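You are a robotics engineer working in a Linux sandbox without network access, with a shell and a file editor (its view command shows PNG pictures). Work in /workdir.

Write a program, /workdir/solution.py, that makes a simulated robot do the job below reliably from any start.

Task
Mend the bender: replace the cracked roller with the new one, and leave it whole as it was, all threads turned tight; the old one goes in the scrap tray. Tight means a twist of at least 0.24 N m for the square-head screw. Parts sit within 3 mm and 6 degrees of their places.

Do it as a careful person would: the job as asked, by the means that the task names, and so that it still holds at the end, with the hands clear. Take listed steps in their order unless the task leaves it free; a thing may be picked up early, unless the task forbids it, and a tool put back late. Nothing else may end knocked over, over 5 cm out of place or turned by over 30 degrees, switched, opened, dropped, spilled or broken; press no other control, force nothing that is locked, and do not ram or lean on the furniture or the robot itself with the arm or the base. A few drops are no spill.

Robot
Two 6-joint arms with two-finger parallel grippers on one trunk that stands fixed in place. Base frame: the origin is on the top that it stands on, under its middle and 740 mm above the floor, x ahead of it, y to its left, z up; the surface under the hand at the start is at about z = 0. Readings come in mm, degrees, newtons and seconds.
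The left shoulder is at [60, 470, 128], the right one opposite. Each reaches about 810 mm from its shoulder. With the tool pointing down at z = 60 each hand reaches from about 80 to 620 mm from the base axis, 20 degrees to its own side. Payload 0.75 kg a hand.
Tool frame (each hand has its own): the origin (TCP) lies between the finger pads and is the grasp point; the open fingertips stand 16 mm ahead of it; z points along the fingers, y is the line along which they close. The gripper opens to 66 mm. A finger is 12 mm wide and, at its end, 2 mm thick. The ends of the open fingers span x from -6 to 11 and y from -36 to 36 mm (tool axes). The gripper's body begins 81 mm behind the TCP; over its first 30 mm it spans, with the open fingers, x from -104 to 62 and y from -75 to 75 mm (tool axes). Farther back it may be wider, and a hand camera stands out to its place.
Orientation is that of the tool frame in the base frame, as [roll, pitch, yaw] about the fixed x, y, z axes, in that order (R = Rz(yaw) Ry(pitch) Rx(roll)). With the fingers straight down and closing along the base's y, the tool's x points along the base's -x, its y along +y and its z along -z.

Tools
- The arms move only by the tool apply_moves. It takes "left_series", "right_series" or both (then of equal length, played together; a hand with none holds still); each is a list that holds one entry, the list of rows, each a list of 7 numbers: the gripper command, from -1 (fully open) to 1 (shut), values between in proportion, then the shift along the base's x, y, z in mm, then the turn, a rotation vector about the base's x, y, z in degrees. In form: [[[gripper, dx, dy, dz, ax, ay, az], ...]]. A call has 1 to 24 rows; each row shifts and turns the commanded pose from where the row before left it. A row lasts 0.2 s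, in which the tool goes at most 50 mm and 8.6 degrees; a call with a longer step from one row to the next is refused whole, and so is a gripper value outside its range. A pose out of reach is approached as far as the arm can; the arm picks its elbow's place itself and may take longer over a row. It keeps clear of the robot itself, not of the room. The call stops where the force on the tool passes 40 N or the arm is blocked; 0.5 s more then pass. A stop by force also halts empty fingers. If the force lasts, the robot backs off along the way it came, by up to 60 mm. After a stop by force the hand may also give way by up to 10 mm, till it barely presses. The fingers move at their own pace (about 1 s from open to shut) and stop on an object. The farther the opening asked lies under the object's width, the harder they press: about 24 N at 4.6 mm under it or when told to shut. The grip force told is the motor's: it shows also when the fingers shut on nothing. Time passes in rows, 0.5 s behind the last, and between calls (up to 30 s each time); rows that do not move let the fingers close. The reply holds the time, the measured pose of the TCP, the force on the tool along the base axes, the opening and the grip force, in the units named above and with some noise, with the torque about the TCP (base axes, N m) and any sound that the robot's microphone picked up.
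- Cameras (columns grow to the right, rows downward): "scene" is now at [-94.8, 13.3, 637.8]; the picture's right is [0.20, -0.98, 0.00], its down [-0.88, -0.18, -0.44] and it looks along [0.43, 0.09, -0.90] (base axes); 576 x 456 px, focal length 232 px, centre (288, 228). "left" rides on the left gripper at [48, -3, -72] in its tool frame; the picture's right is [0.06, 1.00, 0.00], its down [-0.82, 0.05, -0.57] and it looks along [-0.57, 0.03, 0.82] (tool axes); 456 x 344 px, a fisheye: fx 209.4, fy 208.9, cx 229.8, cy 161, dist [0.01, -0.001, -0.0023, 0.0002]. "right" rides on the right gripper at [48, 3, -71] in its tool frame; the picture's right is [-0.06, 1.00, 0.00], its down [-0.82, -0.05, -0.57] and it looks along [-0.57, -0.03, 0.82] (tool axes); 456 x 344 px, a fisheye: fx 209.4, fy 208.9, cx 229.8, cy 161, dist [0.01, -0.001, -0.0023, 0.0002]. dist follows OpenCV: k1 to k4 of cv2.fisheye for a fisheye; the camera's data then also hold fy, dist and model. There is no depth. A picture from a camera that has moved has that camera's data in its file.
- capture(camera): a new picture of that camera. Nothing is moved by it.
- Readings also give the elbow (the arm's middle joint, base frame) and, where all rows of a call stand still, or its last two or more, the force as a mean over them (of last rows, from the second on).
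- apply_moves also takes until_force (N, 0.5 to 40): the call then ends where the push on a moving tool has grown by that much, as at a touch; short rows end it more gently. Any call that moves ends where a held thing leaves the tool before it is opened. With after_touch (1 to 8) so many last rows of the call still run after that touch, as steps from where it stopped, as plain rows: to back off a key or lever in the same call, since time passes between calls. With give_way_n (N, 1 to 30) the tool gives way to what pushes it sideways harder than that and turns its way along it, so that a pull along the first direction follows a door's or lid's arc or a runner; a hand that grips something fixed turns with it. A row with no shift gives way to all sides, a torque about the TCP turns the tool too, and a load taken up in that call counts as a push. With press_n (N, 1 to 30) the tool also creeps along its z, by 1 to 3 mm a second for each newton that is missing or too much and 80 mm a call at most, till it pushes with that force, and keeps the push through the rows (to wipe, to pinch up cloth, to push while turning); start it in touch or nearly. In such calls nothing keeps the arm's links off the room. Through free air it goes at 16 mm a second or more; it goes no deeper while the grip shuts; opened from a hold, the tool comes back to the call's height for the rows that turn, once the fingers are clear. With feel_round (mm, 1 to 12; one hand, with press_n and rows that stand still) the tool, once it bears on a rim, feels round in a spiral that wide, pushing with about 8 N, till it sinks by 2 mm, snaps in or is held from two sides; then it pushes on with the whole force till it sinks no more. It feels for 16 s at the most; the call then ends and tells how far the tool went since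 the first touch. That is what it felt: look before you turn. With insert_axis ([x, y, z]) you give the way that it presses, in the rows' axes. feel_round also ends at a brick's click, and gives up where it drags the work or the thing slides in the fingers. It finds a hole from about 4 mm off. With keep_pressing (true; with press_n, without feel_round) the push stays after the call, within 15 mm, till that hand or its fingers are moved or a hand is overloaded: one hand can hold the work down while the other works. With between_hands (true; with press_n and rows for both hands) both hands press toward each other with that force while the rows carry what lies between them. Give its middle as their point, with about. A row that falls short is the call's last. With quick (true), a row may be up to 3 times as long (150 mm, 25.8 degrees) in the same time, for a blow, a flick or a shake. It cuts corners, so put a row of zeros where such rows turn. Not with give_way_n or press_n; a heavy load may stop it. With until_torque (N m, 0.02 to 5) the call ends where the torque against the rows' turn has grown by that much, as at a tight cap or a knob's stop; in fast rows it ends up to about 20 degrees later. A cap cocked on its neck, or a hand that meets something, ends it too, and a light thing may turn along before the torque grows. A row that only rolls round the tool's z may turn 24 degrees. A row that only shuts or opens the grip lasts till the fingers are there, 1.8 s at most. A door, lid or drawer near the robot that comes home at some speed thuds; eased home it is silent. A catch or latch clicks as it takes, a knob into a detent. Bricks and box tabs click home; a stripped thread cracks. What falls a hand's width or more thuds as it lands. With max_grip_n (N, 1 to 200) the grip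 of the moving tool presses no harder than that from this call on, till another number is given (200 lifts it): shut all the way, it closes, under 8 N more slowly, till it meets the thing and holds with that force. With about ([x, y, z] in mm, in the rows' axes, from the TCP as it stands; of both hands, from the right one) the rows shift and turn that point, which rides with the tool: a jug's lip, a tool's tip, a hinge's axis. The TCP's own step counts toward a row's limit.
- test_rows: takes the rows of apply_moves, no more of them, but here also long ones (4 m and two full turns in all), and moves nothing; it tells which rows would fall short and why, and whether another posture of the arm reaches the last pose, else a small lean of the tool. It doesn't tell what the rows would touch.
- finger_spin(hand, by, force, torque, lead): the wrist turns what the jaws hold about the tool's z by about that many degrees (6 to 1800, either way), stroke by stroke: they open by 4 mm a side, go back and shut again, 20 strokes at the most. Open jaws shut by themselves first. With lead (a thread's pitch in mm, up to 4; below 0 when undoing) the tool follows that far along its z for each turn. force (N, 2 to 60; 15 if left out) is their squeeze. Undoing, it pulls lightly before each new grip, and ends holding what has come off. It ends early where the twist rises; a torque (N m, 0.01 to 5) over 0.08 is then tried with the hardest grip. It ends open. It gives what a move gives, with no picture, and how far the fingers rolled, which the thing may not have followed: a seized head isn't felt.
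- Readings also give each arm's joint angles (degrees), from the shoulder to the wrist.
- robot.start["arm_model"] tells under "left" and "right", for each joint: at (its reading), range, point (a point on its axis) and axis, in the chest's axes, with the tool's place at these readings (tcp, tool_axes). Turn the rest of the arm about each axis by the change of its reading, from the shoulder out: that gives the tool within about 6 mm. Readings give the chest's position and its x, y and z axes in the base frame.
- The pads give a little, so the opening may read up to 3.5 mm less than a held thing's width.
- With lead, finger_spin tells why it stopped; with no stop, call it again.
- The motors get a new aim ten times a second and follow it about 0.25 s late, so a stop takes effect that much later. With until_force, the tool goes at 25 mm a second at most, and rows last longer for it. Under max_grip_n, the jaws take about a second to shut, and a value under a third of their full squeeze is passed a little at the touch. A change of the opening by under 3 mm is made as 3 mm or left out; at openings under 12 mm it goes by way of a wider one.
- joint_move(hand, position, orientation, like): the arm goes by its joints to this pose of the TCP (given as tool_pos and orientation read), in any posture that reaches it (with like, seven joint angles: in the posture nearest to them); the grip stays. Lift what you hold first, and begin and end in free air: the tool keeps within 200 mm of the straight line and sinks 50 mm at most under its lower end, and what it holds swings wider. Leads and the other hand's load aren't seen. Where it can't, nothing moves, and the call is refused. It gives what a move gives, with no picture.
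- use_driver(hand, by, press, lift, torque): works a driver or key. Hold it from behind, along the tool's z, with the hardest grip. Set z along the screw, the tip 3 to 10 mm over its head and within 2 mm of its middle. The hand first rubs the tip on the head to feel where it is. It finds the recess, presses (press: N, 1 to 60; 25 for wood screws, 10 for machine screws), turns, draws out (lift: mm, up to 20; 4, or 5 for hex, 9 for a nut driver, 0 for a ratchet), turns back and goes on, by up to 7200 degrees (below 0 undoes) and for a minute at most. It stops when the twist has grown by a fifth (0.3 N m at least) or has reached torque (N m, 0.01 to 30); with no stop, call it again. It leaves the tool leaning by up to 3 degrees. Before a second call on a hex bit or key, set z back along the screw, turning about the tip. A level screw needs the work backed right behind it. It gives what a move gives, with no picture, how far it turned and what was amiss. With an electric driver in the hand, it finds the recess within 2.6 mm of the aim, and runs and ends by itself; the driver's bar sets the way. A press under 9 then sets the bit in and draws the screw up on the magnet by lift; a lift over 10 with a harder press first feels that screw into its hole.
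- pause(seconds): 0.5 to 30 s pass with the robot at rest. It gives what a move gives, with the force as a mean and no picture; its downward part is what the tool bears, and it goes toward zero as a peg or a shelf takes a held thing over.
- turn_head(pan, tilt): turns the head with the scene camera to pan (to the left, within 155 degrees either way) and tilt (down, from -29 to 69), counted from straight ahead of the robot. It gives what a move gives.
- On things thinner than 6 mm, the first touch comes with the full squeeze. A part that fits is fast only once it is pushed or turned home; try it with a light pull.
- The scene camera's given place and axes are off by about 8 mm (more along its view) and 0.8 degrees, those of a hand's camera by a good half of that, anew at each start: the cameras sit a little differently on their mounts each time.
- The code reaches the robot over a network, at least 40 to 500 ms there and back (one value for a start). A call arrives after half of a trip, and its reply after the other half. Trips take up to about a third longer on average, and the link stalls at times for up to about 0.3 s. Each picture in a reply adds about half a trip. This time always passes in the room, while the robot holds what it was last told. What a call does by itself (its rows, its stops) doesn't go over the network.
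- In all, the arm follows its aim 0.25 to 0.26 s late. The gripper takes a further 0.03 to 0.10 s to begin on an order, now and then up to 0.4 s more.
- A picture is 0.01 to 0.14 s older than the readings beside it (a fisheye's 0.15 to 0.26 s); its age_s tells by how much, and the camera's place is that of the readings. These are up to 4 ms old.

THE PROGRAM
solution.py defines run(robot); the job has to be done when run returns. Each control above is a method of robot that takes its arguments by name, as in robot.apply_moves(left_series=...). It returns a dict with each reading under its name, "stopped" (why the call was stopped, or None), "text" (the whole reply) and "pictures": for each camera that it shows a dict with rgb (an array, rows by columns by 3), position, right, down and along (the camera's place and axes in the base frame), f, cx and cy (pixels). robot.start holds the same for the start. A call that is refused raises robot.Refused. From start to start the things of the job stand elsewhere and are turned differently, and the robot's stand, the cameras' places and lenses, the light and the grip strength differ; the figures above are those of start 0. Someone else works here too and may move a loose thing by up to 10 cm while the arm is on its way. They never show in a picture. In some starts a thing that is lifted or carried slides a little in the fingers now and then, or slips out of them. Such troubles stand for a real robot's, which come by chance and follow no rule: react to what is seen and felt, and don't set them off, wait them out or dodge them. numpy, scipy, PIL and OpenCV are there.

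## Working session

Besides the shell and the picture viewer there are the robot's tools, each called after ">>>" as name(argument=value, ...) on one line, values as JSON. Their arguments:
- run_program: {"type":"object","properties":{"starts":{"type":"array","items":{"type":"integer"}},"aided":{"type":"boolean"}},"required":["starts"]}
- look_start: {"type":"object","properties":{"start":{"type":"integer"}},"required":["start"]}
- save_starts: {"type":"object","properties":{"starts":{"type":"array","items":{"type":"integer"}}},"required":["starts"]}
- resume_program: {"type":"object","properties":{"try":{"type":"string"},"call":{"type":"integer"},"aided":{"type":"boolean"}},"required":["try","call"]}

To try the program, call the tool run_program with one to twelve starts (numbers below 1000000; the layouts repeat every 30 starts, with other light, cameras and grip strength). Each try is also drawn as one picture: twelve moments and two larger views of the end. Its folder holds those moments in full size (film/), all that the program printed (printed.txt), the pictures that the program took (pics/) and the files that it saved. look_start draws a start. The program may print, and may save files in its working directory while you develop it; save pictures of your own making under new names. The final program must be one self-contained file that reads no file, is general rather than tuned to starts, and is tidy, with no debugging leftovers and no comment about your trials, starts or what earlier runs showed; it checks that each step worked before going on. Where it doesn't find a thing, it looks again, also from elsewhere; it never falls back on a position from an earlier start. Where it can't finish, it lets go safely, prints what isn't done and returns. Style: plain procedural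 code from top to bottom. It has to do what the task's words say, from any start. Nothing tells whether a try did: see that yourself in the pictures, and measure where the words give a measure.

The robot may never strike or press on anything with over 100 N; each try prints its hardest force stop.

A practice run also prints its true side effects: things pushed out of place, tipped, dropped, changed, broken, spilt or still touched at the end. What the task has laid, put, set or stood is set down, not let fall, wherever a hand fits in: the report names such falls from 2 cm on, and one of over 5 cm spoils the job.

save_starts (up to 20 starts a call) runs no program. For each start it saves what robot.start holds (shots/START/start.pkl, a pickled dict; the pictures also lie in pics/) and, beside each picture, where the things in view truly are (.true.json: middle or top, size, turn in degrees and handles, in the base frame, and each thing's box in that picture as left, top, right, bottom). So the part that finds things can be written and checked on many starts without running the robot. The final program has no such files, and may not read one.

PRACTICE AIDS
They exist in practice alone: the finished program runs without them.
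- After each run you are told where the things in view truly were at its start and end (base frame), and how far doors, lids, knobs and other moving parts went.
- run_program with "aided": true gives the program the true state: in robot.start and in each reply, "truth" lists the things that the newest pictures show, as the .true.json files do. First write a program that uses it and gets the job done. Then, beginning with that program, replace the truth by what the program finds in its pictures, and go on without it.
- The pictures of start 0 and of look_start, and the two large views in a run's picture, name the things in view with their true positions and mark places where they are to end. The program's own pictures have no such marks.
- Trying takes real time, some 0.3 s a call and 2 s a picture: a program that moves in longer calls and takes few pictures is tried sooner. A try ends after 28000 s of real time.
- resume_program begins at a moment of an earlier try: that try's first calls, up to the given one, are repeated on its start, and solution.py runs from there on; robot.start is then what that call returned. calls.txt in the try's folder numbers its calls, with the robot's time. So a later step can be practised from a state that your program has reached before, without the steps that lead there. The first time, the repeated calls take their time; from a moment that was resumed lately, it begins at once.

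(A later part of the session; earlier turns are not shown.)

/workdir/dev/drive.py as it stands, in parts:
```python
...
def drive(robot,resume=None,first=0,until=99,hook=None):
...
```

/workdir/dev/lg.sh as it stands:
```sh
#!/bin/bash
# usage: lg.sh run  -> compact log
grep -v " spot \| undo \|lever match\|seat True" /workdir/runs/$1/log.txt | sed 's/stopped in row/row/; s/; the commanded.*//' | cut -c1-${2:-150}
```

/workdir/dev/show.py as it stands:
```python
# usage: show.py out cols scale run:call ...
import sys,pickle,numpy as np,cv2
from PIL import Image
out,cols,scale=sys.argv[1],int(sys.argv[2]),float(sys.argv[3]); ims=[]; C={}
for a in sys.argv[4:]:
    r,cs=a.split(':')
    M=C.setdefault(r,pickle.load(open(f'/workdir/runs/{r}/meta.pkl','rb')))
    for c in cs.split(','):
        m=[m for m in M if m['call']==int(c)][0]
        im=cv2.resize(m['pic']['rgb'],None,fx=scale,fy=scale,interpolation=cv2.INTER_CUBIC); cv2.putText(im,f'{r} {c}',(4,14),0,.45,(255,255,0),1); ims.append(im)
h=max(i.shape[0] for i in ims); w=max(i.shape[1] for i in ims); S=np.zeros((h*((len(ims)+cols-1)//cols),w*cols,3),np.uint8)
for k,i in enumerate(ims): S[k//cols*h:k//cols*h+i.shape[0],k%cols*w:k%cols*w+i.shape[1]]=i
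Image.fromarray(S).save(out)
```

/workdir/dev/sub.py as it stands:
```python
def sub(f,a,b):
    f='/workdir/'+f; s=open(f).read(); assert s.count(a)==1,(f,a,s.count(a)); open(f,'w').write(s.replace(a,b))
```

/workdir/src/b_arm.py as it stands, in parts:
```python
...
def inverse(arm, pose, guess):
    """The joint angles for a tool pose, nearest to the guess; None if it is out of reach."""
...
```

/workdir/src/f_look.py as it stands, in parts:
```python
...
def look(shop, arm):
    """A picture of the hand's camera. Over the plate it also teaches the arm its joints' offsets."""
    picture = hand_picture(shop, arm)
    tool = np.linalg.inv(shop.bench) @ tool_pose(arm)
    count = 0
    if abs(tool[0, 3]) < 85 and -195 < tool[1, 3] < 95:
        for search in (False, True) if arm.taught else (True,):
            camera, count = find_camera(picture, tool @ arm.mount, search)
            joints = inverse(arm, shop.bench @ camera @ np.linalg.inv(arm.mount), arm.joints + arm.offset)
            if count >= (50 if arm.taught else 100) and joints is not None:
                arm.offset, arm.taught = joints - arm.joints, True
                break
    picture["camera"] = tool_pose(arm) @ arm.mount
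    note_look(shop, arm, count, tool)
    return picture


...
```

>>> run_program(starts=[273,269,280,281,282,283], aided=true)

```text
start 273: the program ran to its end; ended at 695 s after 450 calls; force stops 2, the hardest at 47 N; side effects: none; picture: runs/056_start273/film.png
truly, at the start (base frame, mm): new roller middle [400.0, -41.0, 11.0], turned 175.0 degrees; bending lever middle [305.0, 0.0, 32.0], turned -90.0 degrees; cover disc middle [305.0, 95.0, 51.0], turned -90.0 degrees; square-head screw middle [305.0, 95.0, 55.0], turned -90.0 degrees; cracked roller middle [305.0, 95.0, 23.0], turned -90.0 degrees; bender scrap top [418.0, 273.0, 4.0], turned -63.0 degrees; box key middle [346.0, -268.0, 63.0], turned -100.0 degrees; key stand middle [346.0, -268.0, 14.0], turned -100.0 degrees; scrap tray middle [418.0, 273.0, 18.0], turned -63.0 degrees; leaflet middle [636.0, 24.0, 133.0], turned -85.0 degrees
truly, at the end (base frame, mm): new roller middle [400.0, -41.0, 11.0], turned 175.0 degrees; bending lever middle [330.0, -2.0, 32.0], turned -118.0 degrees; cover disc middle [375.0, 83.0, 49.0], turned -118.0 degrees; square-head screw middle [374.0, 83.0, 53.0], turned -28.0 degrees; cracked roller middle [271.0, 112.0, 37.0], turned -24.0 degrees; bender scrap top [418.0, 273.0, 4.0], turned -63.0 degrees; box key middle [346.0, -268.0, 63.0], turned -100.0 degrees; key stand middle [346.0, -268.0, 14.0], turned -100.0 degrees; scrap tray middle [418.0, 273.0, 18.0], turned -63.0 degrees
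Setback: injected.
Setback: the left hand was stopped: stopped in row 5 (left hand): the force on the tool passed its limit at 47 N (the readings are from after the stop); the commanded pose is now the measured one.
Setback: the left hand was stopped: stopped in row 5 (left hand): the force on the tool passed its limit at 44 N (the readings are from after the stop); the commanded pose is now the measured one.
Setback: no grip is found on the old roller.
Setback: no grip is found on the old roller.
Setback: no grip is found on the old roller.
Setback: no grip is found on the old roller.
Setback: no grip is found on the old roller.
Setback: no grip is found on the old roller.
Setback: no grip is found on the old roller.
Setback: no grip is found on the old roller.
Setback: no grip is found on the old roller.
NOT DONE put the cracked roller in the scrap tray

start 269: the program ran to its end; ended at 361 s after 204 calls; force stops 0; side effects: none; picture: runs/056_start269/film.png
truly, at the start (base frame, mm): new roller middle [95.0, -91.0, 11.0], turned 127.0 degrees; bending lever middle [255.0, -50.0, 32.0], turned -90.0 degrees; cover disc middle [255.0, 45.0, 51.0], turned -90.0 degrees; square-head screw middle [255.0, 45.0, 55.0], turned -90.0 degrees; cracked roller middle [255.0, 45.0, 23.0], turned -90.0 degrees; bender scrap top [213.0, 288.0, 4.0], turned -117.0 degrees; leaflet middle [604.0, -61.0, 133.0], turned -93.0 degrees; box key middle [300.0, -308.0, 63.0], turned -86.0 degrees; scrap tray middle [213.0, 288.0, 18.0], turned -117.0 degrees; key stand middle [300.0, -308.0, 14.0], turned -86.0 degrees
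truly, at the end (base frame, mm): new roller middle [95.0, -91.0, 11.0], turned 127.0 degrees; bending lever middle [278.0, -54.0, 32.0], turned -119.0 degrees; cover disc middle [325.0, 30.0, 49.0], turned -119.0 degrees; square-head screw middle [325.0, 30.0, 53.0], turned -30.0 degrees; cracked roller middle [218.0, 276.0, 15.0], turned 117.0 degrees; bender scrap top [213.0, 287.0, 4.0], turned -117.0 degrees; box key middle [300.0, -308.0, 63.0], turned -86.0 degrees; scrap tray middle [213.0, 287.0, 18.0], turned -117.0 degrees; key stand middle [300.0, -308.0, 14.0], turned -86.0 degrees
Setback: injected.

start 280: the program ran to its end; ended at 413 s after 233 calls; force stops 0; side effects: none; picture: runs/056_start280/film.png
truly, at the start (base frame, mm): new roller middle [175.0, -208.0, 11.0], turned 84.0 degrees; bending lever middle [255.0, -50.0, 32.0], turned -90.0 degrees; cover disc middle [255.0, 45.0, 51.0], turned -90.0 degrees; square-head screw middle [255.0, 45.0, 55.0], turned -90.0 degrees; cracked roller middle [255.0, 45.0, 23.0], turned -90.0 degrees; bender scrap top [345.0, 264.0, 4.0], turned -55.0 degrees; box key middle [405.0, -187.0, 63.0], turned -81.0 degrees; scrap tray middle [345.0, 264.0, 18.0], turned -55.0 degrees; key stand middle [405.0, -187.0, 14.0], turned -81.0 degrees; leaflet middle [600.0, 52.0, 133.0], turned -88.0 degrees
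truly, at the end (base frame, mm): new roller middle [175.0, -208.0, 11.0], turned 84.0 degrees; bending lever middle [279.0, -53.0, 32.0], turned -119.0 degrees; cover disc middle [325.0, 31.0, 49.0], turned -118.0 degrees; square-head screw middle [325.0, 30.0, 53.0], turned -28.0 degrees; cracked roller middle [352.0, 264.0, 15.0], turned 65.0 degrees; bender scrap top [345.0, 264.0, 4.0], turned -55.0 degrees; scrap tray middle [345.0, 264.0, 18.0], turned -55.0 degrees; box key middle [405.0, -187.0, 63.0], turned -81.0 degrees; key stand middle [405.0, -187.0, 14.0], turned -81.0 degrees
Setback: injected.

start 281: the program ran to its end; ended at 736 s after 455 calls; force stops 0; side effects: none; picture: runs/056_start281/film.png
truly, at the start (base frame, mm): new roller middle [96.0, -48.0, 11.0], turned -133.0 degrees; bending lever middle [305.0, 50.0, 32.0], turned -90.0 degrees; cover disc middle [305.0, 145.0, 51.0], turned -90.0 degrees; square-head screw middle [305.0, 145.0, 55.0], turned -90.0 degrees; cracked roller middle [305.0, 145.0, 23.0], turned -90.0 degrees; bender scrap top [384.0, 388.0, 4.0], turned -111.0 degrees; box key middle [377.0, -157.0, 63.0], turned -80.0 degrees; scrap tray middle [384.0, 388.0, 18.0], turned -111.0 degrees; reinforcing bar middle [345.0, -774.0, 17.0], turned -90.0 degrees; key stand middle [377.0, -157.0, 14.0], turned -80.0 degrees; bar rack middle [345.0, -795.0, 10.0], turned -90.0 degrees; reinforcing bar middle [345.0, -816.0, 17.0], turned -90.0 degrees
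truly, at the end (base frame, mm): new roller middle [96.0, -48.0, 11.0], turned -133.0 degrees; bending lever middle [328.0, 48.0, 32.0], turned -118.0 degrees; cover disc middle [373.0, 131.0, 49.0], turned -118.0 degrees; square-head screw middle [373.0, 131.0, 53.0], turned -28.0 degrees; cracked roller middle [278.0, 66.0, 37.0], turned 110.0 degrees; bender scrap top [384.0, 388.0, 4.0], turned -111.0 degrees; scrap tray middle [384.0, 388.0, 18.0], turned -111.0 degrees; box key middle [377.0, -157.0, 63.0], turned -80.0 degrees; key stand middle [377.0, -157.0, 14.0], turned -80.0 degrees
Setback: injected.
Setback: the left fingers stand on something.
Setback: no grip is found on the old roller.
Setback: no grip is found on the old roller.
Setback: no grip is found on the old roller.
Setback: no grip is found on the old roller.
Setback: no grip is found on the old roller.
Setback: no grip is found on the old roller.
Setback: no grip is found on the old roller.
Setback: no grip is found on the old roller.
Setback: no grip is found on the old roller.
Setback: no grip is found on the old roller.
NOT DONE put the cracked roller in the scrap tray

start 282: the program ran to its end; ended at 391 s after 224 calls; force stops 0; side effects: none; picture: runs/056_start282/film.png
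truly, at the start (base frame, mm): new roller middle [39.0, -188.0, 11.0], turned 19.0 degrees; bending lever middle [255.0, -100.0, 32.0], turned -90.0 degrees; cover disc middle [255.0, -5.0, 51.0], turned -90.0 degrees; square-head screw middle [255.0, -5.0, 55.0], turned -90.0 degrees; cracked roller middle [255.0, -5.0, 23.0], turned -90.0 degrees; bender scrap top [224.0, 222.0, 4.0], turned -109.0 degrees; box key middle [371.0, -332.0, 63.0], turned -57.0 degrees; scrap tray middle [224.0, 222.0, 18.0], turned -109.0 degrees; leaflet middle [599.0, 23.0, 133.0], turned -94.0 degrees; key stand middle [371.0, -332.0, 14.0], turned -57.0 degrees
truly, at the end (base frame, mm): new roller middle [39.0, -188.0, 11.0], turned 19.0 degrees; bending lever middle [278.0, -104.0, 32.0], turned -118.0 degrees; cover disc middle [324.0, -18.0, 49.0], turned -114.0 degrees; square-head screw middle [324.0, -19.0, 53.0], turned -28.0 degrees; cracked roller middle [233.0, 214.0, 15.0], turned -87.0 degrees; bender scrap top [224.0, 221.0, 4.0], turned -109.0 degrees; box key middle [371.0, -332.0, 63.0], turned -57.0 degrees; key stand middle [371.0, -332.0, 14.0], turned -57.0 degrees; scrap tray middle [224.0, 221.0, 18.0], turned -109.0 degrees
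Setback: injected.

start 283: the program ran to its end; ended at 367 s after 242 calls; force stops 0; side effects: none; picture: runs/056_start283/film.png
truly, at the start (base frame, mm): new roller middle [122.0, 28.0, 11.0], turned 46.0 degrees; bending lever middle [255.0, -50.0, 32.0], turned -90.0 degrees; cover disc middle [255.0, 45.0, 51.0], turned -90.0 degrees; square-head screw middle [255.0, 45.0, 55.0], turned -90.0 degrees; cracked roller middle [255.0, 45.0, 23.0], turned -90.0 degrees; bender scrap top [234.0, 234.0, 4.0], turned -88.0 degrees; box key middle [324.0, -241.0, 63.0], turned -76.0 degrees; scrap tray middle [234.0, 234.0, 18.0], turned -88.0 degrees; leaflet middle [566.0, 56.0, 133.0], turned -98.0 degrees; key stand middle [324.0, -241.0, 14.0], turned -76.0 degrees
truly, at the end (base frame, mm): new roller middle [122.0, 28.0, 11.0], turned 46.0 degrees; bending lever middle [277.0, -52.0, 32.0], turned -119.0 degrees; cover disc middle [325.0, 32.0, 49.0], turned -119.0 degrees; square-head screw middle [324.0, 32.0, 53.0], turned -29.0 degrees; cracked roller middle [240.0, 241.0, 15.0], turned -103.0 degrees; bender scrap top [234.0, 234.0, 4.0], turned -88.0 degrees; box key middle [324.0, -241.0, 63.0], turned -76.0 degrees; scrap tray middle [234.0, 234.0, 18.0], turned -88.0 degrees; key stand middle [324.0, -241.0, 14.0], turned -76.0 degrees
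Setback: injected.
```

```bash
cd /workdir; dev/lg.sh 056_start273 190 | sed -n '/STAND/,$p' | head -44; echo; dev/lg.sh 056_start281 220 | sed -n '/STAND/,$p' | head -30
```

```text
#123 227s STAND [265.3 111.1  12. ] True
#129 243s TROUBLE injected ['faulty:130']
#143 264s look n 65 jump [-1.6 18.6  2.6]
#143 264s  see old [-33.5  33.5  -1. ] 0.26 0.19 err [  0.5  16.5 -27. ] tilt 0.2/90
#143 264s  see old [-39.8  21.3  37. ] 0.89 65.00 err [-0.9 14.2  0. ] tilt 90.0/90
#148 270s  see old [-35.1  32.8  -5.3] 0.25 0.19 err [ -1.2  15.7 -31.3] tilt 0.3/90
#148 270s  see old [-39.8  21.3  37. ] 0.88 65.00 err [-0.9 14.2  0. ] tilt 90.0/90
#151 274s look n 74 jump [ 0.2 -7.8 -4.6]
#151 274s  see old [-32.5  32.7  22.2] 0.23 0.10 err [ 1.3 15.7 -3.8] tilt 0.7/90
#151 274s  see old [-38.7  18.7  37. ] 0.84 70.00 err [-0.7 12.   0. ] tilt 90.0/90
#155 282s STOP apply_moves row 5 (left hand): the force on the tool passed its limit at 47 N (the readings are from after the stop)
#155 282s TROUBLE the left hand was stopped: row 5 (left hand): the force on the tool passed its limit at 47 N (the readings are from after the stop)
#170 303s look n 54 jump [1.4 7.2 3.2]
#170 303s  see old [-37.5  22.5  22. ] 0.20 0.10 err [-3.5  5.5 -4. ] tilt 0.1/90
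#170 303s  see old [-38.3  23.7  37. ] 0.91 65.00 err [ 0.6 16.5  0. ] tilt 90.0/90
#175 310s  see old [-36.   32.1  -9.4] 0.25 0.18 err [ -2.1  15.  -35.4] tilt 0.4/90
#175 310s  see old [-38.1  21.4  37. ] 0.87 70.00 err [-0.1 14.6  0. ] tilt 90.0/90
#179 315s look n 74 jump [ 0.  -7.6 -4.3]
#179 315s  see old [-33.1  31.6  21.9] 0.23 0.10 err [ 1.  14.5 -4.1] tilt 0.9/90
#179 315s  see old [-38.3  18.3  37. ] 0.83 70.00 err [-0.3 11.5  0. ] tilt 90.0/90
#182 321s STOP apply_moves row 5 (left hand): the force on the tool passed its limit at 44 N (the readings are from after the stop)
#182 321s TROUBLE the left hand was stopped: row 5 (left hand): the force on the tool passed its limit at 44 N (the readings are from after the stop)
#198 343s look n 93 jump [ -1.2 -13.4  -0.6]
#198 343s  see old [-33.5  24.1  -8.7] 0.20 0.18 err [  0.6   7.1 -34.7] tilt 0.1/90
#198 343s  see old [-37.9   6.8  37. ] 0.89 70.00 err [0.1 0.1 0. ] tilt 90.0/90
#203 350s  see old [-38.1  16.1 -13.6] 0.25 0.16 err [ -4.1  -0.9 -39.6] tilt 0.3/90
#203 350s  see old [-40.6   5.9  37. ] 0.85 65.00 err [-1.7 -1.3  0. ] tilt 90.0/90
#207 356s  see old [-35.4  18.3  -4.2] 0.23 0.17 err [ -1.4   1.4 -30.2] tilt 0.1/90
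#207 356s  see old [-40.6   5.9  37. ] 0.85 65.00 err [-1.7 -1.3  0. ] tilt 90.0/90
#211 361s  see old [-37.   15.9  -7.1] 0.26 0.14 err [ -3.   -1.2 -33.1] tilt 0.3/90
#211 361s  see old [-40.6   5.9  37. ] 0.86 65.00 err [-1.7 -1.3  0. ] tilt 90.0/90
#215 366s  see old [-35.5  17.6  -4.9] 0.24 0.19 err [ -1.5   0.6 -30.9] tilt 0.2/90
#215 366s  see old [-40.6   5.9  37. ] 0.85 65.00 err [-1.7 -1.3  0. ] tilt 90.0/90
#215 366s TROUBLE no grip is found on the old roller ['faulty:102', 'scrap_old_roller:528', 'go_over_roller:448']
#227 383s  see old [-36.   14.7  -8.4] 0.24 0.18 err [ -2.   -2.4 -34.4] tilt 0.9/90
#227 383s  see old [-40.2   7.   37. ] 0.89 65.00 err [-1.3 -0.1  0. ] tilt 90.0/90
#232 390s  see old [-37.7  16.1 -12.4] 0.27 0.17 err [ -3.7  -1.  -38.4] tilt 0.3/90
#232 390s  see old [-39.7   5.7  37. ] 0.86 65.00 err [-0.8 -1.5  0. ] tilt 90.0/90
#236 396s  see old [-37.1  16.6 -11.8] 0.25 0.18 err [ -3.2  -0.4 -37.8] tilt 0.5/90
#236 396s  see old [-39.7   5.7  37. ] 0.86 65.00 err [-0.8 -1.5  0. ] tilt 90.0/90
#240 401s  see old [-35.7  17.8  -5.1] 0.25 0.17 err [ -1.8   0.7 -31.1] tilt 0.4/90
#240 401s  see old [-40.6   6.1  37. ] 0.86 65.00 err [-1.7 -1.   0. ] tilt 90.0/90
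#244 406s  see old [-37.   16.5 -10.5] 0.25 0.19 err [ -3.   -0.5 -36.5] tilt 0.3/90
#244 406s  see old [-39.7   5.7  37. ] 0.86 65.00 err [-0.8 -1.5  0. ] tilt 90.0/90

#123 223s STAND [271.7  82.5  12. ] True
#130 242s TROUBLE injected ['faulty:130']
#143 258s look n 131 jump [ 7.4 -2.4  0. ]
#143 258s  see old [-19.  -81.4  11.2] 0.19 0.12 err [  8.   -2.5 -14.8] tilt 0.4/90
#143 258s  see old [-39.  -82.5  37. ] 0.90 20.00 err [-1.5 -0.2  0. ] tilt 90.0/90
#148 267s  see old [-34.2 -79.8   1.7] 0.21 0.13 err [ -7.2  -0.8 -24.3] tilt 0.0/90
#148 267s  see old [-37.  -84.9  37. ] 0.87 25.00 err [ 0.2 -1.6  0. ] tilt 90.0/90
#152 272s  see old [-16.9 -80.9  -1. ] 0.21 0.11 err [ 10.1  -1.9 -27. ] tilt 0.1/90
#152 272s  see old [-37.3 -84.   37. ] 0.88 20.00 err [ 0.2 -1.6  0. ] tilt 90.0/90
#155 278s TROUBLE the left fingers stand on something ['faulty:102', 'scrap_old_roller:529', 'take_roller:462', 'come_down:32']
#170 299s  see old [-18.2 -78.4 -15.6] 0.18 0.18 err [  9.    0.3 -41.6] tilt 1.6/90
#170 299s  see old [-38.4 -81.2  37. ] 0.90 20.00 err [-0.9  1.1  0. ] tilt 90.0/90
#175 308s look n 139 jump [ 3.4 -1.7  0.5]
#175 308s  see old [-32.3 -78.8  -6.8] 0.23 0.22 err [ -5.6   0.1 -32.8] tilt 1.2/90
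#175 308s  see old [-39.1 -84.7  37. ] 0.84 25.00 err [-2.  -1.5  0. ] tilt 90.0/90
#179 317s look n 157 jump [-5.1 -0.6 -1.1]
#179 317s  see old [-28.2 -80.3  19.9] 0.25 0.22 err [-1.2 -1.2 -6.1] tilt 0.4/90
#179 317s  see old [-36.3 -83.9  37. ] 0.80 20.00 err [ 1.2 -1.6  0. ] tilt 90.0/90
#183 322s  see old [-30.1 -80.7  18.4] 0.25 0.20 err [-3.1 -1.6 -7.6] tilt 0.5/90
#183 322s  see old [-36.3 -83.9  37. ] 0.85 20.00 err [ 1.2 -1.6  0. ] tilt 90.0/90
#187 327s  see old [-29.7 -81.   17.6] 0.25 0.21 err [-2.7 -1.9 -8.4] tilt 0.4/90
#187 327s  see old [-36.3 -83.9  37. ] 0.84 20.00 err [ 1.2 -1.6  0. ] tilt 90.0/90
#187 327s TROUBLE no grip is found on the old roller ['faulty:102', 'scrap_old_roller:528', 'go_over_roller:448']
#200 345s  see old [-16.5 -88.2  -6. ] 0.18 0.19 err [ 10.4  -9.3 -32. ] tilt 0.6/90
#200 345s  see old [-38.5 -82.3  37. ] 0.90 25.00 err [-1.3  0.9  0. ] tilt 90.0/90
#205 353s  see old [-31.9 -79.4  -1.6] 0.25 0.22 err [ -5.1  -0.5 -27.6] tilt 0.8/90
#205 353s  see old [-39.2 -85.8  37. ] 0.84 25.00 err [-2.  -2.6  0. ] tilt 90.0/90
#209 363s look n 157 jump [-4.8 -0.2 -1. ]
#209 363s  see old [-29.8 -80.7  22.1] 0.24 0.26 err [-2.8 -1.6 -3.9] tilt 0.8/90
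#209 363s  see old [-35.5 -84.3  37. ] 0.80 25.00 err [ 1.7 -1.1  0. ] tilt 90.0/90
```

```bash
cd /workdir; python3 - <<'E'
import glob,re,numpy as np
R=[]
for f in sorted(glob.glob('runs/04[4-9]_*/log.txt')+glob.glob('runs/05*_*/log.txt')):
    snap=-1
    for l in open(f):
        if 'SNAP' in l: snap=int(l.split()[-1])
        m=re.search(r'look n (\d+) jump \[(.*)\]',l)
        if m and snap>0: 
            j=np.array(m.group(2).split(),float); R.append((f[5:-8],l.split()[0],snap,int(m.group(1)),j))
print(len(R))
for r in R:
    if (r[3]<110 and np.linalg.norm(r[4])>5.5) or np.linalg.norm(r[4])>12: print(r)
E
```

```text
583
('044_start63', '#213', 5, 109, array([ 3.6, -4.7,  0.1]))
('049_start240', '#159', 4, 101, array([-6.9,  1.4, -0.9]))
('049_start244', '#162', 4, 108, array([-5.5,  1.6, -0.3]))
('050_start240', '#173', 4, 107, array([-6.7,  1.1, -0.7]))
('051_start259', '#186', 4, 102, array([-5.4,  1.7,  0.3]))
('052_start266', '#110', 3, 91, array([-16.8,  -3.2,  -7.9]))
('052_start266', '#114', 3, 147, array([17.7, 12.9,  9.2]))
('053_start266', '#114', 3, 90, array([-17.2,  -4.2,  -7.4]))
('053_start266', '#118', 3, 148, array([18. , 13.4,  9.1]))
('056_start273', '#143', 3, 65, array([-1.6, 18.6,  2.6]))
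('056_start273', '#151', 3, 74, array([ 0.2, -7.8, -4.6]))
('056_start273', '#170', 3, 54, array([1.4, 7.2, 3.2]))
('056_start273', '#179', 3, 74, array([ 0. , -7.6, -4.3]))
('056_start273', '#198', 3, 93, array([ -1.2, -13.4,  -0.6]))
```

```bash
cd /workdir; grep -n "#1[01][0-9] " runs/053_start266/log.txt | cut -c1-170; python3 dev/show.py /tmp/a.png 3 1 053_start266:114,118 056_start273:143,151 056_start281:148,152
```

```text
24:#100 165s lever match 1.2788335026921454
25:#100 165s  see lever [ 68.8 -14.1  -0.1] 0.00 0.95 err [0.6 0.7 1.4] yaw 0.0 tilt 0.1/1
26:#105 172s  see lever [ 69.  -15.2  -2.8] 0.00 0.93 err [ 1.1  0.1 -1.3] yaw -0.3 tilt 1.2/1
27:#105 172s  see lever [ 69.1 -14.2  -0.4] 0.00 0.94 err [0.9 0.6 1.1] yaw -0.1 tilt 0.1/1
28:#105 172s  see disc [ 68.8 -14.1  -0.4] 0.61 0.70 err [-0.1  0.   1.1] tilt 0.1/1 screw [-1.  0.  4.] 1
29:#105 172s SNAP 3
30:#108 176s spot tray [317.8 274.7   0. ] 120.0
31:#109 176s spot key [ 434.  -256.1    0. ] 75.0
32:#110 176s spot new [122. -68.   0.] 0.0
33:#114 183s look n 90 jump [-17.2  -4.2  -7.4]
34:#114 183s  see old [ -1.7 -13.1   7.2] 0.79 0.84 err [ -2.4 -13.2  -4.8] tilt 3.9/0
35:#118 187s look n 148 jump [18.  13.4  9.1]
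36:#118 187s  see old [-0.1  0.2 12.6] 0.73 0.84 err [-0.2  0.2  0.6] tilt 0.3/0
```

View /tmp/a.png

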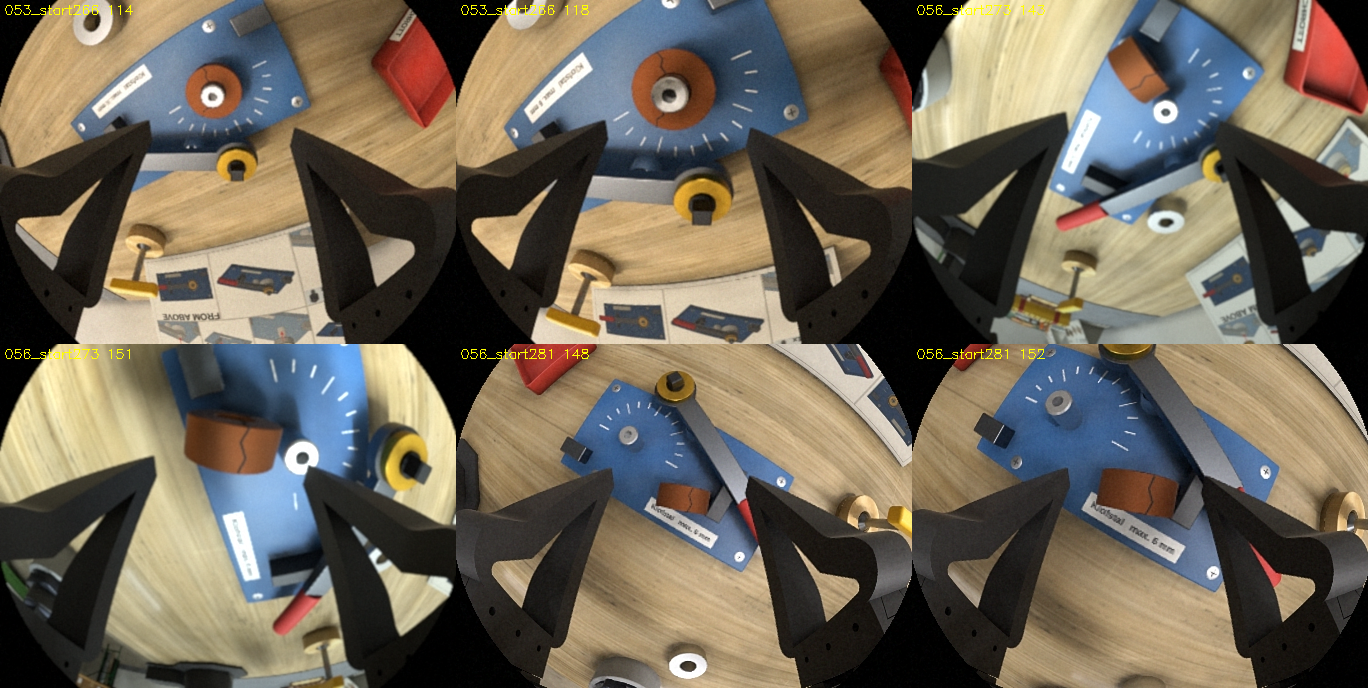

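```bash
cd /workdir; python3 - <<'E'
exec(open('dev/sub.py').read())
sub('src/f_look.py','''            joints = inverse(arm, shop.bench @ camera @ np.linalg.inv(arm.mount), arm.joints + arm.offset)
            if count >= (50 if arm.taught else 100) and joints is not None:
''','''            seen = camera @ np.linalg.inv(arm.mount)
            joints = inverse(arm, shop.bench @ seen, arm.joints + arm.offset)
            as_expected = arm.taught and np.linalg.norm((seen - tool)[:3, 3]) < 9
            if count >= (50 if as_expected else 100) and joints is not None:
''')
E
cat > solution.py <<'E'
exec(open('/workdir/dev/drive.py').read())
def run(robot):
    drive(robot)
E
```

```text
(no output)
```

>>> run_program(starts=[266,258,284,285,286,287,288,289,290,291,292,293], aided=true)

```text
start 266: the program ran to its end; ended at 474 s after 317 calls; force stops 0; side effects: none; picture: runs/057_start266/film.png
truly, at the start (base frame, mm): new roller middle [126.0, -69.0, 11.0], turned -8.0 degrees; bending lever middle [255.0, -100.0, 32.0], turned -90.0 degrees; cover disc middle [255.0, -5.0, 51.0], turned -90.0 degrees; square-head screw middle [255.0, -5.0, 55.0], turned -90.0 degrees; cracked roller middle [255.0, -5.0, 23.0], turned -90.0 degrees; bender scrap top [317.0, 256.0, 4.0], turned -60.0 degrees; scrap tray middle [317.0, 256.0, 18.0], turned -60.0 degrees; box key middle [419.0, -251.0, 63.0], turned -112.0 degrees; key stand middle [419.0, -251.0, 14.0], turned -112.0 degrees; leaflet middle [598.0, -128.0, 133.0], turned -95.0 degrees
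truly, at the end (base frame, mm): new roller middle [255.0, -5.0, 23.0], turned -93.0 degrees; bending lever middle [254.0, -101.0, 32.0], turned -90.0 degrees; cover disc middle [255.0, -5.0, 51.0], turned -89.0 degrees; square-head screw middle [255.0, -5.0, 55.0], turned -28.0 degrees; cracked roller middle [330.0, 267.0, 15.0], turned 150.0 degrees; bender scrap top [317.0, 256.0, 4.0], turned -60.0 degrees; box key middle [419.0, -251.0, 63.0], turned -112.0 degrees; scrap tray middle [317.0, 256.0, 18.0], turned -60.0 degrees; key stand middle [419.0, -251.0, 14.0], turned -112.0 degrees
The screw was twisted with 0.42 N m.

start 258: the program ran to its end; ended at 606 s after 351 calls; force stops 0; side effects: none; picture: runs/057_start258/film.png
truly, at the start (base frame, mm): new roller middle [192.0, -231.0, 11.0], turned -157.0 degrees; bending lever middle [255.0, 0.0, 32.0], turned -90.0 degrees; cover disc middle [255.0, 95.0, 51.0], turned -90.0 degrees; square-head screw middle [255.0, 95.0, 55.0], turned -90.0 degrees; cracked roller middle [255.0, 95.0, 23.0], turned -90.0 degrees; bender scrap top [248.0, 329.0, 4.0], turned -54.0 degrees; box key middle [344.0, -227.0, 63.0], turned -57.0 degrees; key stand middle [344.0, -227.0, 14.0], turned -57.0 degrees; scrap tray middle [248.0, 329.0, 18.0], turned -54.0 degrees; leaflet middle [577.0, 113.0, 133.0], turned -86.0 degrees
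truly, at the end (base frame, mm): new roller middle [255.0, 95.0, 23.0], turned -129.0 degrees; bending lever middle [255.0, 0.0, 32.0], turned -90.0 degrees; cover disc middle [255.0, 94.0, 51.0], turned -91.0 degrees; square-head screw middle [255.0, 95.0, 55.0], turned -31.0 degrees; cracked roller middle [253.0, 336.0, 15.0], turned -66.0 degrees; bender scrap top [248.0, 329.0, 4.0], turned -54.0 degrees; scrap tray middle [248.0, 329.0, 18.0], turned -54.0 degrees; box key middle [344.0, -227.0, 63.0], turned -57.0 degrees; key stand middle [344.0, -227.0, 14.0], turned -57.0 degrees
The screw was twisted with 0.48 N m.

start 284: the program ran to its end; ended at 514 s after 319 calls; force stops 0; side effects: none; picture: runs/057_start284/film.png
truly, at the start (base frame, mm): new roller middle [207.0, -261.0, 11.0], turned 39.0 degrees; bending lever middle [205.0, -50.0, 32.0], turned -90.0 degrees; cover disc middle [205.0, 45.0, 51.0], turned -90.0 degrees; square-head screw middle [205.0, 45.0, 55.0], turned -90.0 degrees; cracked roller middle [205.0, 45.0, 23.0], turned -90.0 degrees; bender scrap top [229.0, 317.0, 4.0], turned -80.0 degrees; box key middle [361.0, -253.0, 63.0], turned -69.0 degrees; key stand middle [361.0, -253.0, 14.0], turned -69.0 degrees; leaflet middle [532.0, 31.0, 133.0], turned -93.0 degrees; scrap tray middle [229.0, 317.0, 18.0], turned -80.0 degrees
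truly, at the end (base frame, mm): new roller middle [205.0, 46.0, 23.0], turned 120.0 degrees; bending lever middle [205.0, -50.0, 32.0], turned -90.0 degrees; cover disc middle [205.0, 46.0, 51.0], turned -91.0 degrees; square-head screw middle [205.0, 45.0, 55.0], turned -18.0 degrees; cracked roller middle [232.0, 321.0, 15.0], turned -50.0 degrees; bender scrap top [229.0, 317.0, 4.0], turned -80.0 degrees; scrap tray middle [229.0, 317.0, 18.0], turned -80.0 degrees; box key middle [361.0, -253.0, 63.0], turned -69.0 degrees; key stand middle [361.0, -253.0, 14.0], turned -69.0 degrees
The screw was twisted with 0.50 N m.

start 285: the program ran to its end; ended at 572 s after 339 calls; force stops 0; side effects: none; picture: runs/057_start285/film.png
truly, at the start (base frame, mm): new roller middle [299.0, -274.0, 11.0], turned 122.0 degrees; bending lever middle [305.0, -50.0, 32.0], turned -90.0 degrees; cover disc middle [305.0, 45.0, 51.0], turned -90.0 degrees; square-head screw middle [305.0, 45.0, 55.0], turned -90.0 degrees; cracked roller middle [305.0, 45.0, 23.0], turned -90.0 degrees; bender scrap top [411.0, 309.0, 4.0], turned -71.0 degrees; box key middle [408.0, -300.0, 63.0], turned -78.0 degrees; key stand middle [408.0, -300.0, 14.0], turned -78.0 degrees; scrap tray middle [411.0, 309.0, 18.0], turned -71.0 degrees; leaflet middle [612.0, -133.0, 133.0], turned -85.0 degrees
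truly, at the end (base frame, mm): new roller middle [305.0, 45.0, 23.0], turned 62.0 degrees; bending lever middle [304.0, -50.0, 32.0], turned -90.0 degrees; cover disc middle [304.0, 44.0, 51.0], turned -89.0 degrees; square-head screw middle [305.0, 45.0, 55.0], turned -24.0 degrees; cracked roller middle [428.0, 320.0, 15.0], turned 140.0 degrees; bender scrap top [411.0, 309.0, 4.0], turned -71.0 degrees; box key middle [408.0, -300.0, 63.0], turned -78.0 degrees; key stand middle [408.0, -300.0, 14.0], turned -78.0 degrees; scrap tray middle [411.0, 309.0, 18.0], turned -71.0 degrees
The screw was twisted with 0.45 N m.

start 286: the program ran to its end; ended at 527 s after 355 calls; force stops 0; side effects: none; picture: runs/057_start286/film.png
truly, at the start (base frame, mm): new roller middle [179.0, -231.0, 11.0], turned -111.0 degrees; bending lever middle [255.0, 0.0, 32.0], turned -90.0 degrees; cover disc middle [255.0, 95.0, 51.0], turned -90.0 degrees; square-head screw middle [255.0, 95.0, 55.0], turned -90.0 degrees; cracked roller middle [255.0, 95.0, 23.0], turned -90.0 degrees; bender scrap top [192.0, 299.0, 4.0], turned -85.0 degrees; box key middle [298.0, -261.0, 63.0], turned -95.0 degrees; leaflet middle [540.0, -20.0, 133.0], turned -94.0 degrees; key stand middle [298.0, -261.0, 14.0], turned -95.0 degrees; scrap tray middle [192.0, 299.0, 18.0], turned -85.0 degrees
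truly, at the end (base frame, mm): new roller middle [255.0, 95.0, 23.0], turned -51.0 degrees; bending lever middle [255.0, 0.0, 32.0], turned -90.0 degrees; cover disc middle [255.0, 94.0, 51.0], turned -90.0 degrees; square-head screw middle [255.0, 95.0, 55.0], turned -30.0 degrees; cracked roller middle [201.0, 304.0, 15.0], turned -70.0 degrees; bender scrap top [192.0, 299.0, 4.0], turned -85.0 degrees; box key middle [298.0, -261.0, 63.0], turned -95.0 degrees; scrap tray middle [192.0, 299.0, 18.0], turned -85.0 degrees; key stand middle [298.0, -261.0, 14.0], turned -95.0 degrees
Setback: the right jaws stand at 0.0 mm instead of 49.8 mm.
The screw was twisted with 0.36 N m.

start 287: the program ran to its end; ended at 744 s after 405 calls; force stops 0; side effects: none; picture: runs/057_start287/film.png
truly, at the start (base frame, mm): new roller middle [113.0, -201.0, 11.0], turned 116.0 degrees; bending lever middle [255.0, -100.0, 32.0], turned -90.0 degrees; cover disc middle [255.0, -5.0, 51.0], turned -90.0 degrees; square-head screw middle [255.0, -5.0, 55.0], turned -90.0 degrees; cracked roller middle [255.0, -5.0, 23.0], turned -90.0 degrees; bender scrap top [187.0, 172.0, 4.0], turned -88.0 degrees; box key middle [304.0, -377.0, 63.0], turned -52.0 degrees; key stand middle [304.0, -377.0, 14.0], turned -52.0 degrees; leaflet middle [565.0, 26.0, 133.0], turned -95.0 degrees; scrap tray middle [187.0, 172.0, 18.0], turned -88.0 degrees
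truly, at the end (base frame, mm): new roller middle [255.0, -5.0, 23.0], turned 179.0 degrees; bending lever middle [254.0, -100.0, 32.0], turned -90.0 degrees; cover disc middle [256.0, -5.0, 51.0], turned -90.0 degrees; square-head screw middle [255.0, -5.0, 55.0], turned -29.0 degrees; cracked roller middle [192.0, 172.0, 15.0], turned -100.0 degrees; bender scrap top [187.0, 172.0, 4.0], turned -88.0 degrees; box key middle [304.0, -377.0, 63.0], turned -52.0 degrees; key stand middle [304.0, -377.0, 14.0], turned -52.0 degrees; scrap tray middle [187.0, 172.0, 18.0], turned -88.0 degrees
Setback: the right jaws stand at 0.0 mm instead of 10.8 mm.
The screw was twisted with 0.46 N m.

start 288: the program ran to its end; ended at 495 s after 337 calls; force stops 0; side effects: none; picture: runs/057_start288/film.png
truly, at the start (base frame, mm): new roller middle [191.0, -231.0, 11.0], turned -157.0 degrees; bending lever middle [255.0, 0.0, 32.0], turned -90.0 degrees; cover disc middle [255.0, 95.0, 51.0], turned -90.0 degrees; square-head screw middle [255.0, 95.0, 55.0], turned -90.0 degrees; cracked roller middle [255.0, 95.0, 23.0], turned -90.0 degrees; bender scrap top [248.0, 329.0, 4.0], turned -54.0 degrees; box key middle [344.0, -227.0, 63.0], turned -57.0 degrees; key stand middle [344.0, -227.0, 14.0], turned -57.0 degrees; leaflet middle [577.0, 113.0, 133.0], turned -86.0 degrees; scrap tray middle [248.0, 329.0, 18.0], turned -54.0 degrees
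truly, at the end (base frame, mm): new roller middle [255.0, 95.0, 23.0], turned -128.0 degrees; bending lever middle [255.0, 0.0, 32.0], turned -90.0 degrees; cover disc middle [255.0, 94.0, 51.0], turned -90.0 degrees; square-head screw middle [255.0, 95.0, 55.0], turned -30.0 degrees; cracked roller middle [255.0, 335.0, 15.0], turned -40.0 degrees; bender scrap top [248.0, 329.0, 4.0], turned -54.0 degrees; scrap tray middle [248.0, 329.0, 18.0], turned -54.0 degrees; box key middle [344.0, -227.0, 63.0], turned -57.0 degrees; key stand middle [344.0, -227.0, 14.0], turned -57.0 degrees
The screw was twisted with 0.49 N m.

start 289: the program ran to its end; ended at 551 s after 309 calls; force stops 0; side effects: none; picture: runs/057_start289/film.png
truly, at the start (base frame, mm): new roller middle [295.0, -230.0, 11.0], turned -179.0 degrees; bending lever middle [305.0, -50.0, 32.0], turned -90.0 degrees; cover disc middle [305.0, 45.0, 51.0], turned -90.0 degrees; square-head screw middle [305.0, 45.0, 55.0], turned -90.0 degrees; cracked roller middle [305.0, 45.0, 23.0], turned -90.0 degrees; bender scrap top [421.0, 279.0, 4.0], turned -91.0 degrees; box key middle [404.0, -264.0, 63.0], turned -112.0 degrees; scrap tray middle [421.0, 279.0, 18.0], turned -91.0 degrees; key stand middle [404.0, -264.0, 14.0], turned -112.0 degrees; leaflet middle [633.0, 26.0, 133.0], turned -93.0 degrees
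truly, at the end (base frame, mm): new roller middle [305.0, 45.0, 23.0], turned 90.0 degrees; bending lever middle [305.0, -50.0, 32.0], turned -90.0 degrees; cover disc middle [305.0, 46.0, 51.0], turned -91.0 degrees; square-head screw middle [305.0, 45.0, 55.0], turned -30.0 degrees; cracked roller middle [435.0, 280.0, 15.0], turned 150.0 degrees; bender scrap top [421.0, 279.0, 4.0], turned -91.0 degrees; box key middle [404.0, -264.0, 63.0], turned -112.0 degrees; key stand middle [404.0, -264.0, 14.0], turned -112.0 degrees; scrap tray middle [421.0, 279.0, 18.0], turned -91.0 degrees
The screw was twisted with 0.49 N m.

start 290: the program ran to its end; ended at 525 s after 337 calls; force stops 0; side effects: none; picture: runs/057_start290/film.png
truly, at the start (base frame, mm): new roller middle [357.0, -159.0, 11.0], turned -21.0 degrees; bending lever middle [205.0, -50.0, 32.0], turned -90.0 degrees; cover disc middle [205.0, 45.0, 51.0], turned -90.0 degrees; square-head screw middle [205.0, 45.0, 55.0], turned -90.0 degrees; cracked roller middle [205.0, 45.0, 23.0], turned -90.0 degrees; bender scrap top [286.0, 218.0, 4.0], turned -112.0 degrees; scrap tray middle [286.0, 218.0, 18.0], turned -112.0 degrees; box key middle [254.0, -272.0, 63.0], turned -93.0 degrees; leaflet middle [542.0, -145.0, 133.0], turned -87.0 degrees; key stand middle [254.0, -272.0, 14.0], turned -93.0 degrees
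truly, at the end (base frame, mm): new roller middle [205.0, 46.0, 23.0], turned -31.0 degrees; bending lever middle [205.0, -50.0, 32.0], turned -90.0 degrees; cover disc middle [205.0, 46.0, 51.0], turned -91.0 degrees; square-head screw middle [205.0, 45.0, 55.0], turned -15.0 degrees; cracked roller middle [295.0, 224.0, 15.0], turned 145.0 degrees; bender scrap top [286.0, 218.0, 4.0], turned -112.0 degrees; box key middle [254.0, -272.0, 63.0], turned -93.0 degrees; key stand middle [254.0, -272.0, 14.0], turned -93.0 degrees; scrap tray middle [286.0, 218.0, 18.0], turned -112.0 degrees; leaflet middle [542.0, -145.0, 133.0], turned -87.0 degrees
The screw was twisted with 0.36 N m.
The screw was twisted with 0.31 N m.
The screw was twisted with 0.40 N m.

start 291: the program ran to its end; ended at 597 s after 393 calls; force stops 0; side effects: none; picture: runs/057_start291/film.png
truly, at the start (base frame, mm): new roller middle [286.0, -247.0, 11.0], turned 102.0 degrees; bending lever middle [305.0, -50.0, 32.0], turned -90.0 degrees; cover disc middle [305.0, 45.0, 51.0], turned -90.0 degrees; square-head screw middle [305.0, 45.0, 55.0], turned -90.0 degrees; cracked roller middle [305.0, 45.0, 23.0], turned -90.0 degrees; bender scrap top [254.0, 267.0, 4.0], turned -128.0 degrees; box key middle [403.0, -253.0, 63.0], turned -115.0 degrees; key stand middle [403.0, -253.0, 14.0], turned -115.0 degrees; scrap tray middle [254.0, 267.0, 18.0], turned -128.0 degrees; leaflet middle [567.0, 72.0, 133.0], turned -103.0 degrees
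truly, at the end (base frame, mm): new roller middle [305.0, 45.0, 23.0], turned 152.0 degrees; bending lever middle [305.0, -50.0, 32.0], turned -90.0 degrees; cover disc middle [305.0, 46.0, 51.0], turned -90.0 degrees; square-head screw middle [305.0, 45.0, 55.0], turned -15.0 degrees; cracked roller middle [265.0, 263.0, 15.0], turned -59.0 degrees; bender scrap top [253.0, 269.0, 4.0], turned -128.0 degrees; scrap tray middle [253.0, 269.0, 18.0], turned -128.0 degrees; box key middle [403.0, -253.0, 63.0], turned -115.0 degrees; key stand middle [403.0, -253.0, 14.0], turned -115.0 degrees
Setback: the left jaws stand at 0.0 mm instead of 49.8 mm.
Setback: the right jaws stand at 0.0 mm instead of 49.8 mm.
The screw was twisted with 0.50 N m.

start 292: the program ran to its end; ended at 528 s after 338 calls; force stops 0; side effects: none; picture: runs/057_start292/film.png
truly, at the start (base frame, mm): new roller middle [315.0, -331.0, 11.0], turned 42.0 degrees; bending lever middle [255.0, 0.0, 32.0], turned -90.0 degrees; cover disc middle [255.0, 95.0, 51.0], turned -90.0 degrees; square-head screw middle [255.0, 95.0, 55.0], turned -90.0 degrees; cracked roller middle [255.0, 95.0, 23.0], turned -90.0 degrees; bender scrap top [233.0, 330.0, 4.0], turned -98.0 degrees; box key middle [240.0, -205.0, 63.0], turned -76.0 degrees; key stand middle [240.0, -205.0, 14.0], turned -76.0 degrees; leaflet middle [543.0, 109.0, 133.0], turned -78.0 degrees; scrap tray middle [233.0, 330.0, 18.0], turned -98.0 degrees
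truly, at the end (base frame, mm): new roller middle [255.0, 95.0, 23.0], turned -119.0 degrees; bending lever middle [254.0, -1.0, 32.0], turned -91.0 degrees; cover disc middle [255.0, 94.0, 51.0], turned -90.0 degrees; square-head screw middle [255.0, 95.0, 55.0], turned -17.0 degrees; cracked roller middle [235.0, 330.0, 15.0], turned -95.0 degrees; bender scrap top [233.0, 330.0, 4.0], turned -98.0 degrees; scrap tray middle [233.0, 330.0, 18.0], turned -98.0 degrees; box key middle [240.0, -205.0, 63.0], turned -76.0 degrees; key stand middle [240.0, -205.0, 14.0], turned -76.0 degrees; leaflet middle [543.0, 109.0, 133.0], turned -78.0 degrees
The screw was twisted with 0.46 N m.

start 293: the program ran to its end; ended at 533 s after 364 calls; force stops 0; side effects: none; picture: runs/057_start293/film.png
truly, at the start (base frame, mm): new roller middle [159.0, -275.0, 11.0], turned 111.0 degrees; bending lever middle [255.0, 0.0, 32.0], turned -90.0 degrees; cover disc middle [255.0, 95.0, 51.0], turned -90.0 degrees; square-head screw middle [255.0, 95.0, 55.0], turned -90.0 degrees; cracked roller middle [255.0, 95.0, 23.0], turned -90.0 degrees; bender scrap top [278.0, 319.0, 4.0], turned -112.0 degrees; box key middle [331.0, -208.0, 63.0], turned -77.0 degrees; scrap tray middle [278.0, 319.0, 18.0], turned -112.0 degrees; key stand middle [331.0, -208.0, 14.0], turned -77.0 degrees; leaflet middle [539.0, 83.0, 133.0], turned -99.0 degrees
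truly, at the end (base frame, mm): new roller middle [255.0, 95.0, 23.0], turned 98.0 degrees; bending lever middle [254.0, 0.0, 32.0], turned -91.0 degrees; cover disc middle [255.0, 94.0, 51.0], turned -88.0 degrees; square-head screw middle [255.0, 95.0, 55.0], turned -30.0 degrees; cracked roller middle [292.0, 324.0, 15.0], turned -100.0 degrees; bender scrap top [278.0, 319.0, 4.0], turned -112.0 degrees; scrap tray middle [278.0, 319.0, 18.0], turned -112.0 degrees; box key middle [331.0, -208.0, 63.0], turned -77.0 degrees; key stand middle [331.0, -208.0, 14.0], turned -77.0 degrees
Setback: the left jaws stand at 0.0 mm instead of 49.8 mm.
The screw was twisted with 0.49 N m.
```

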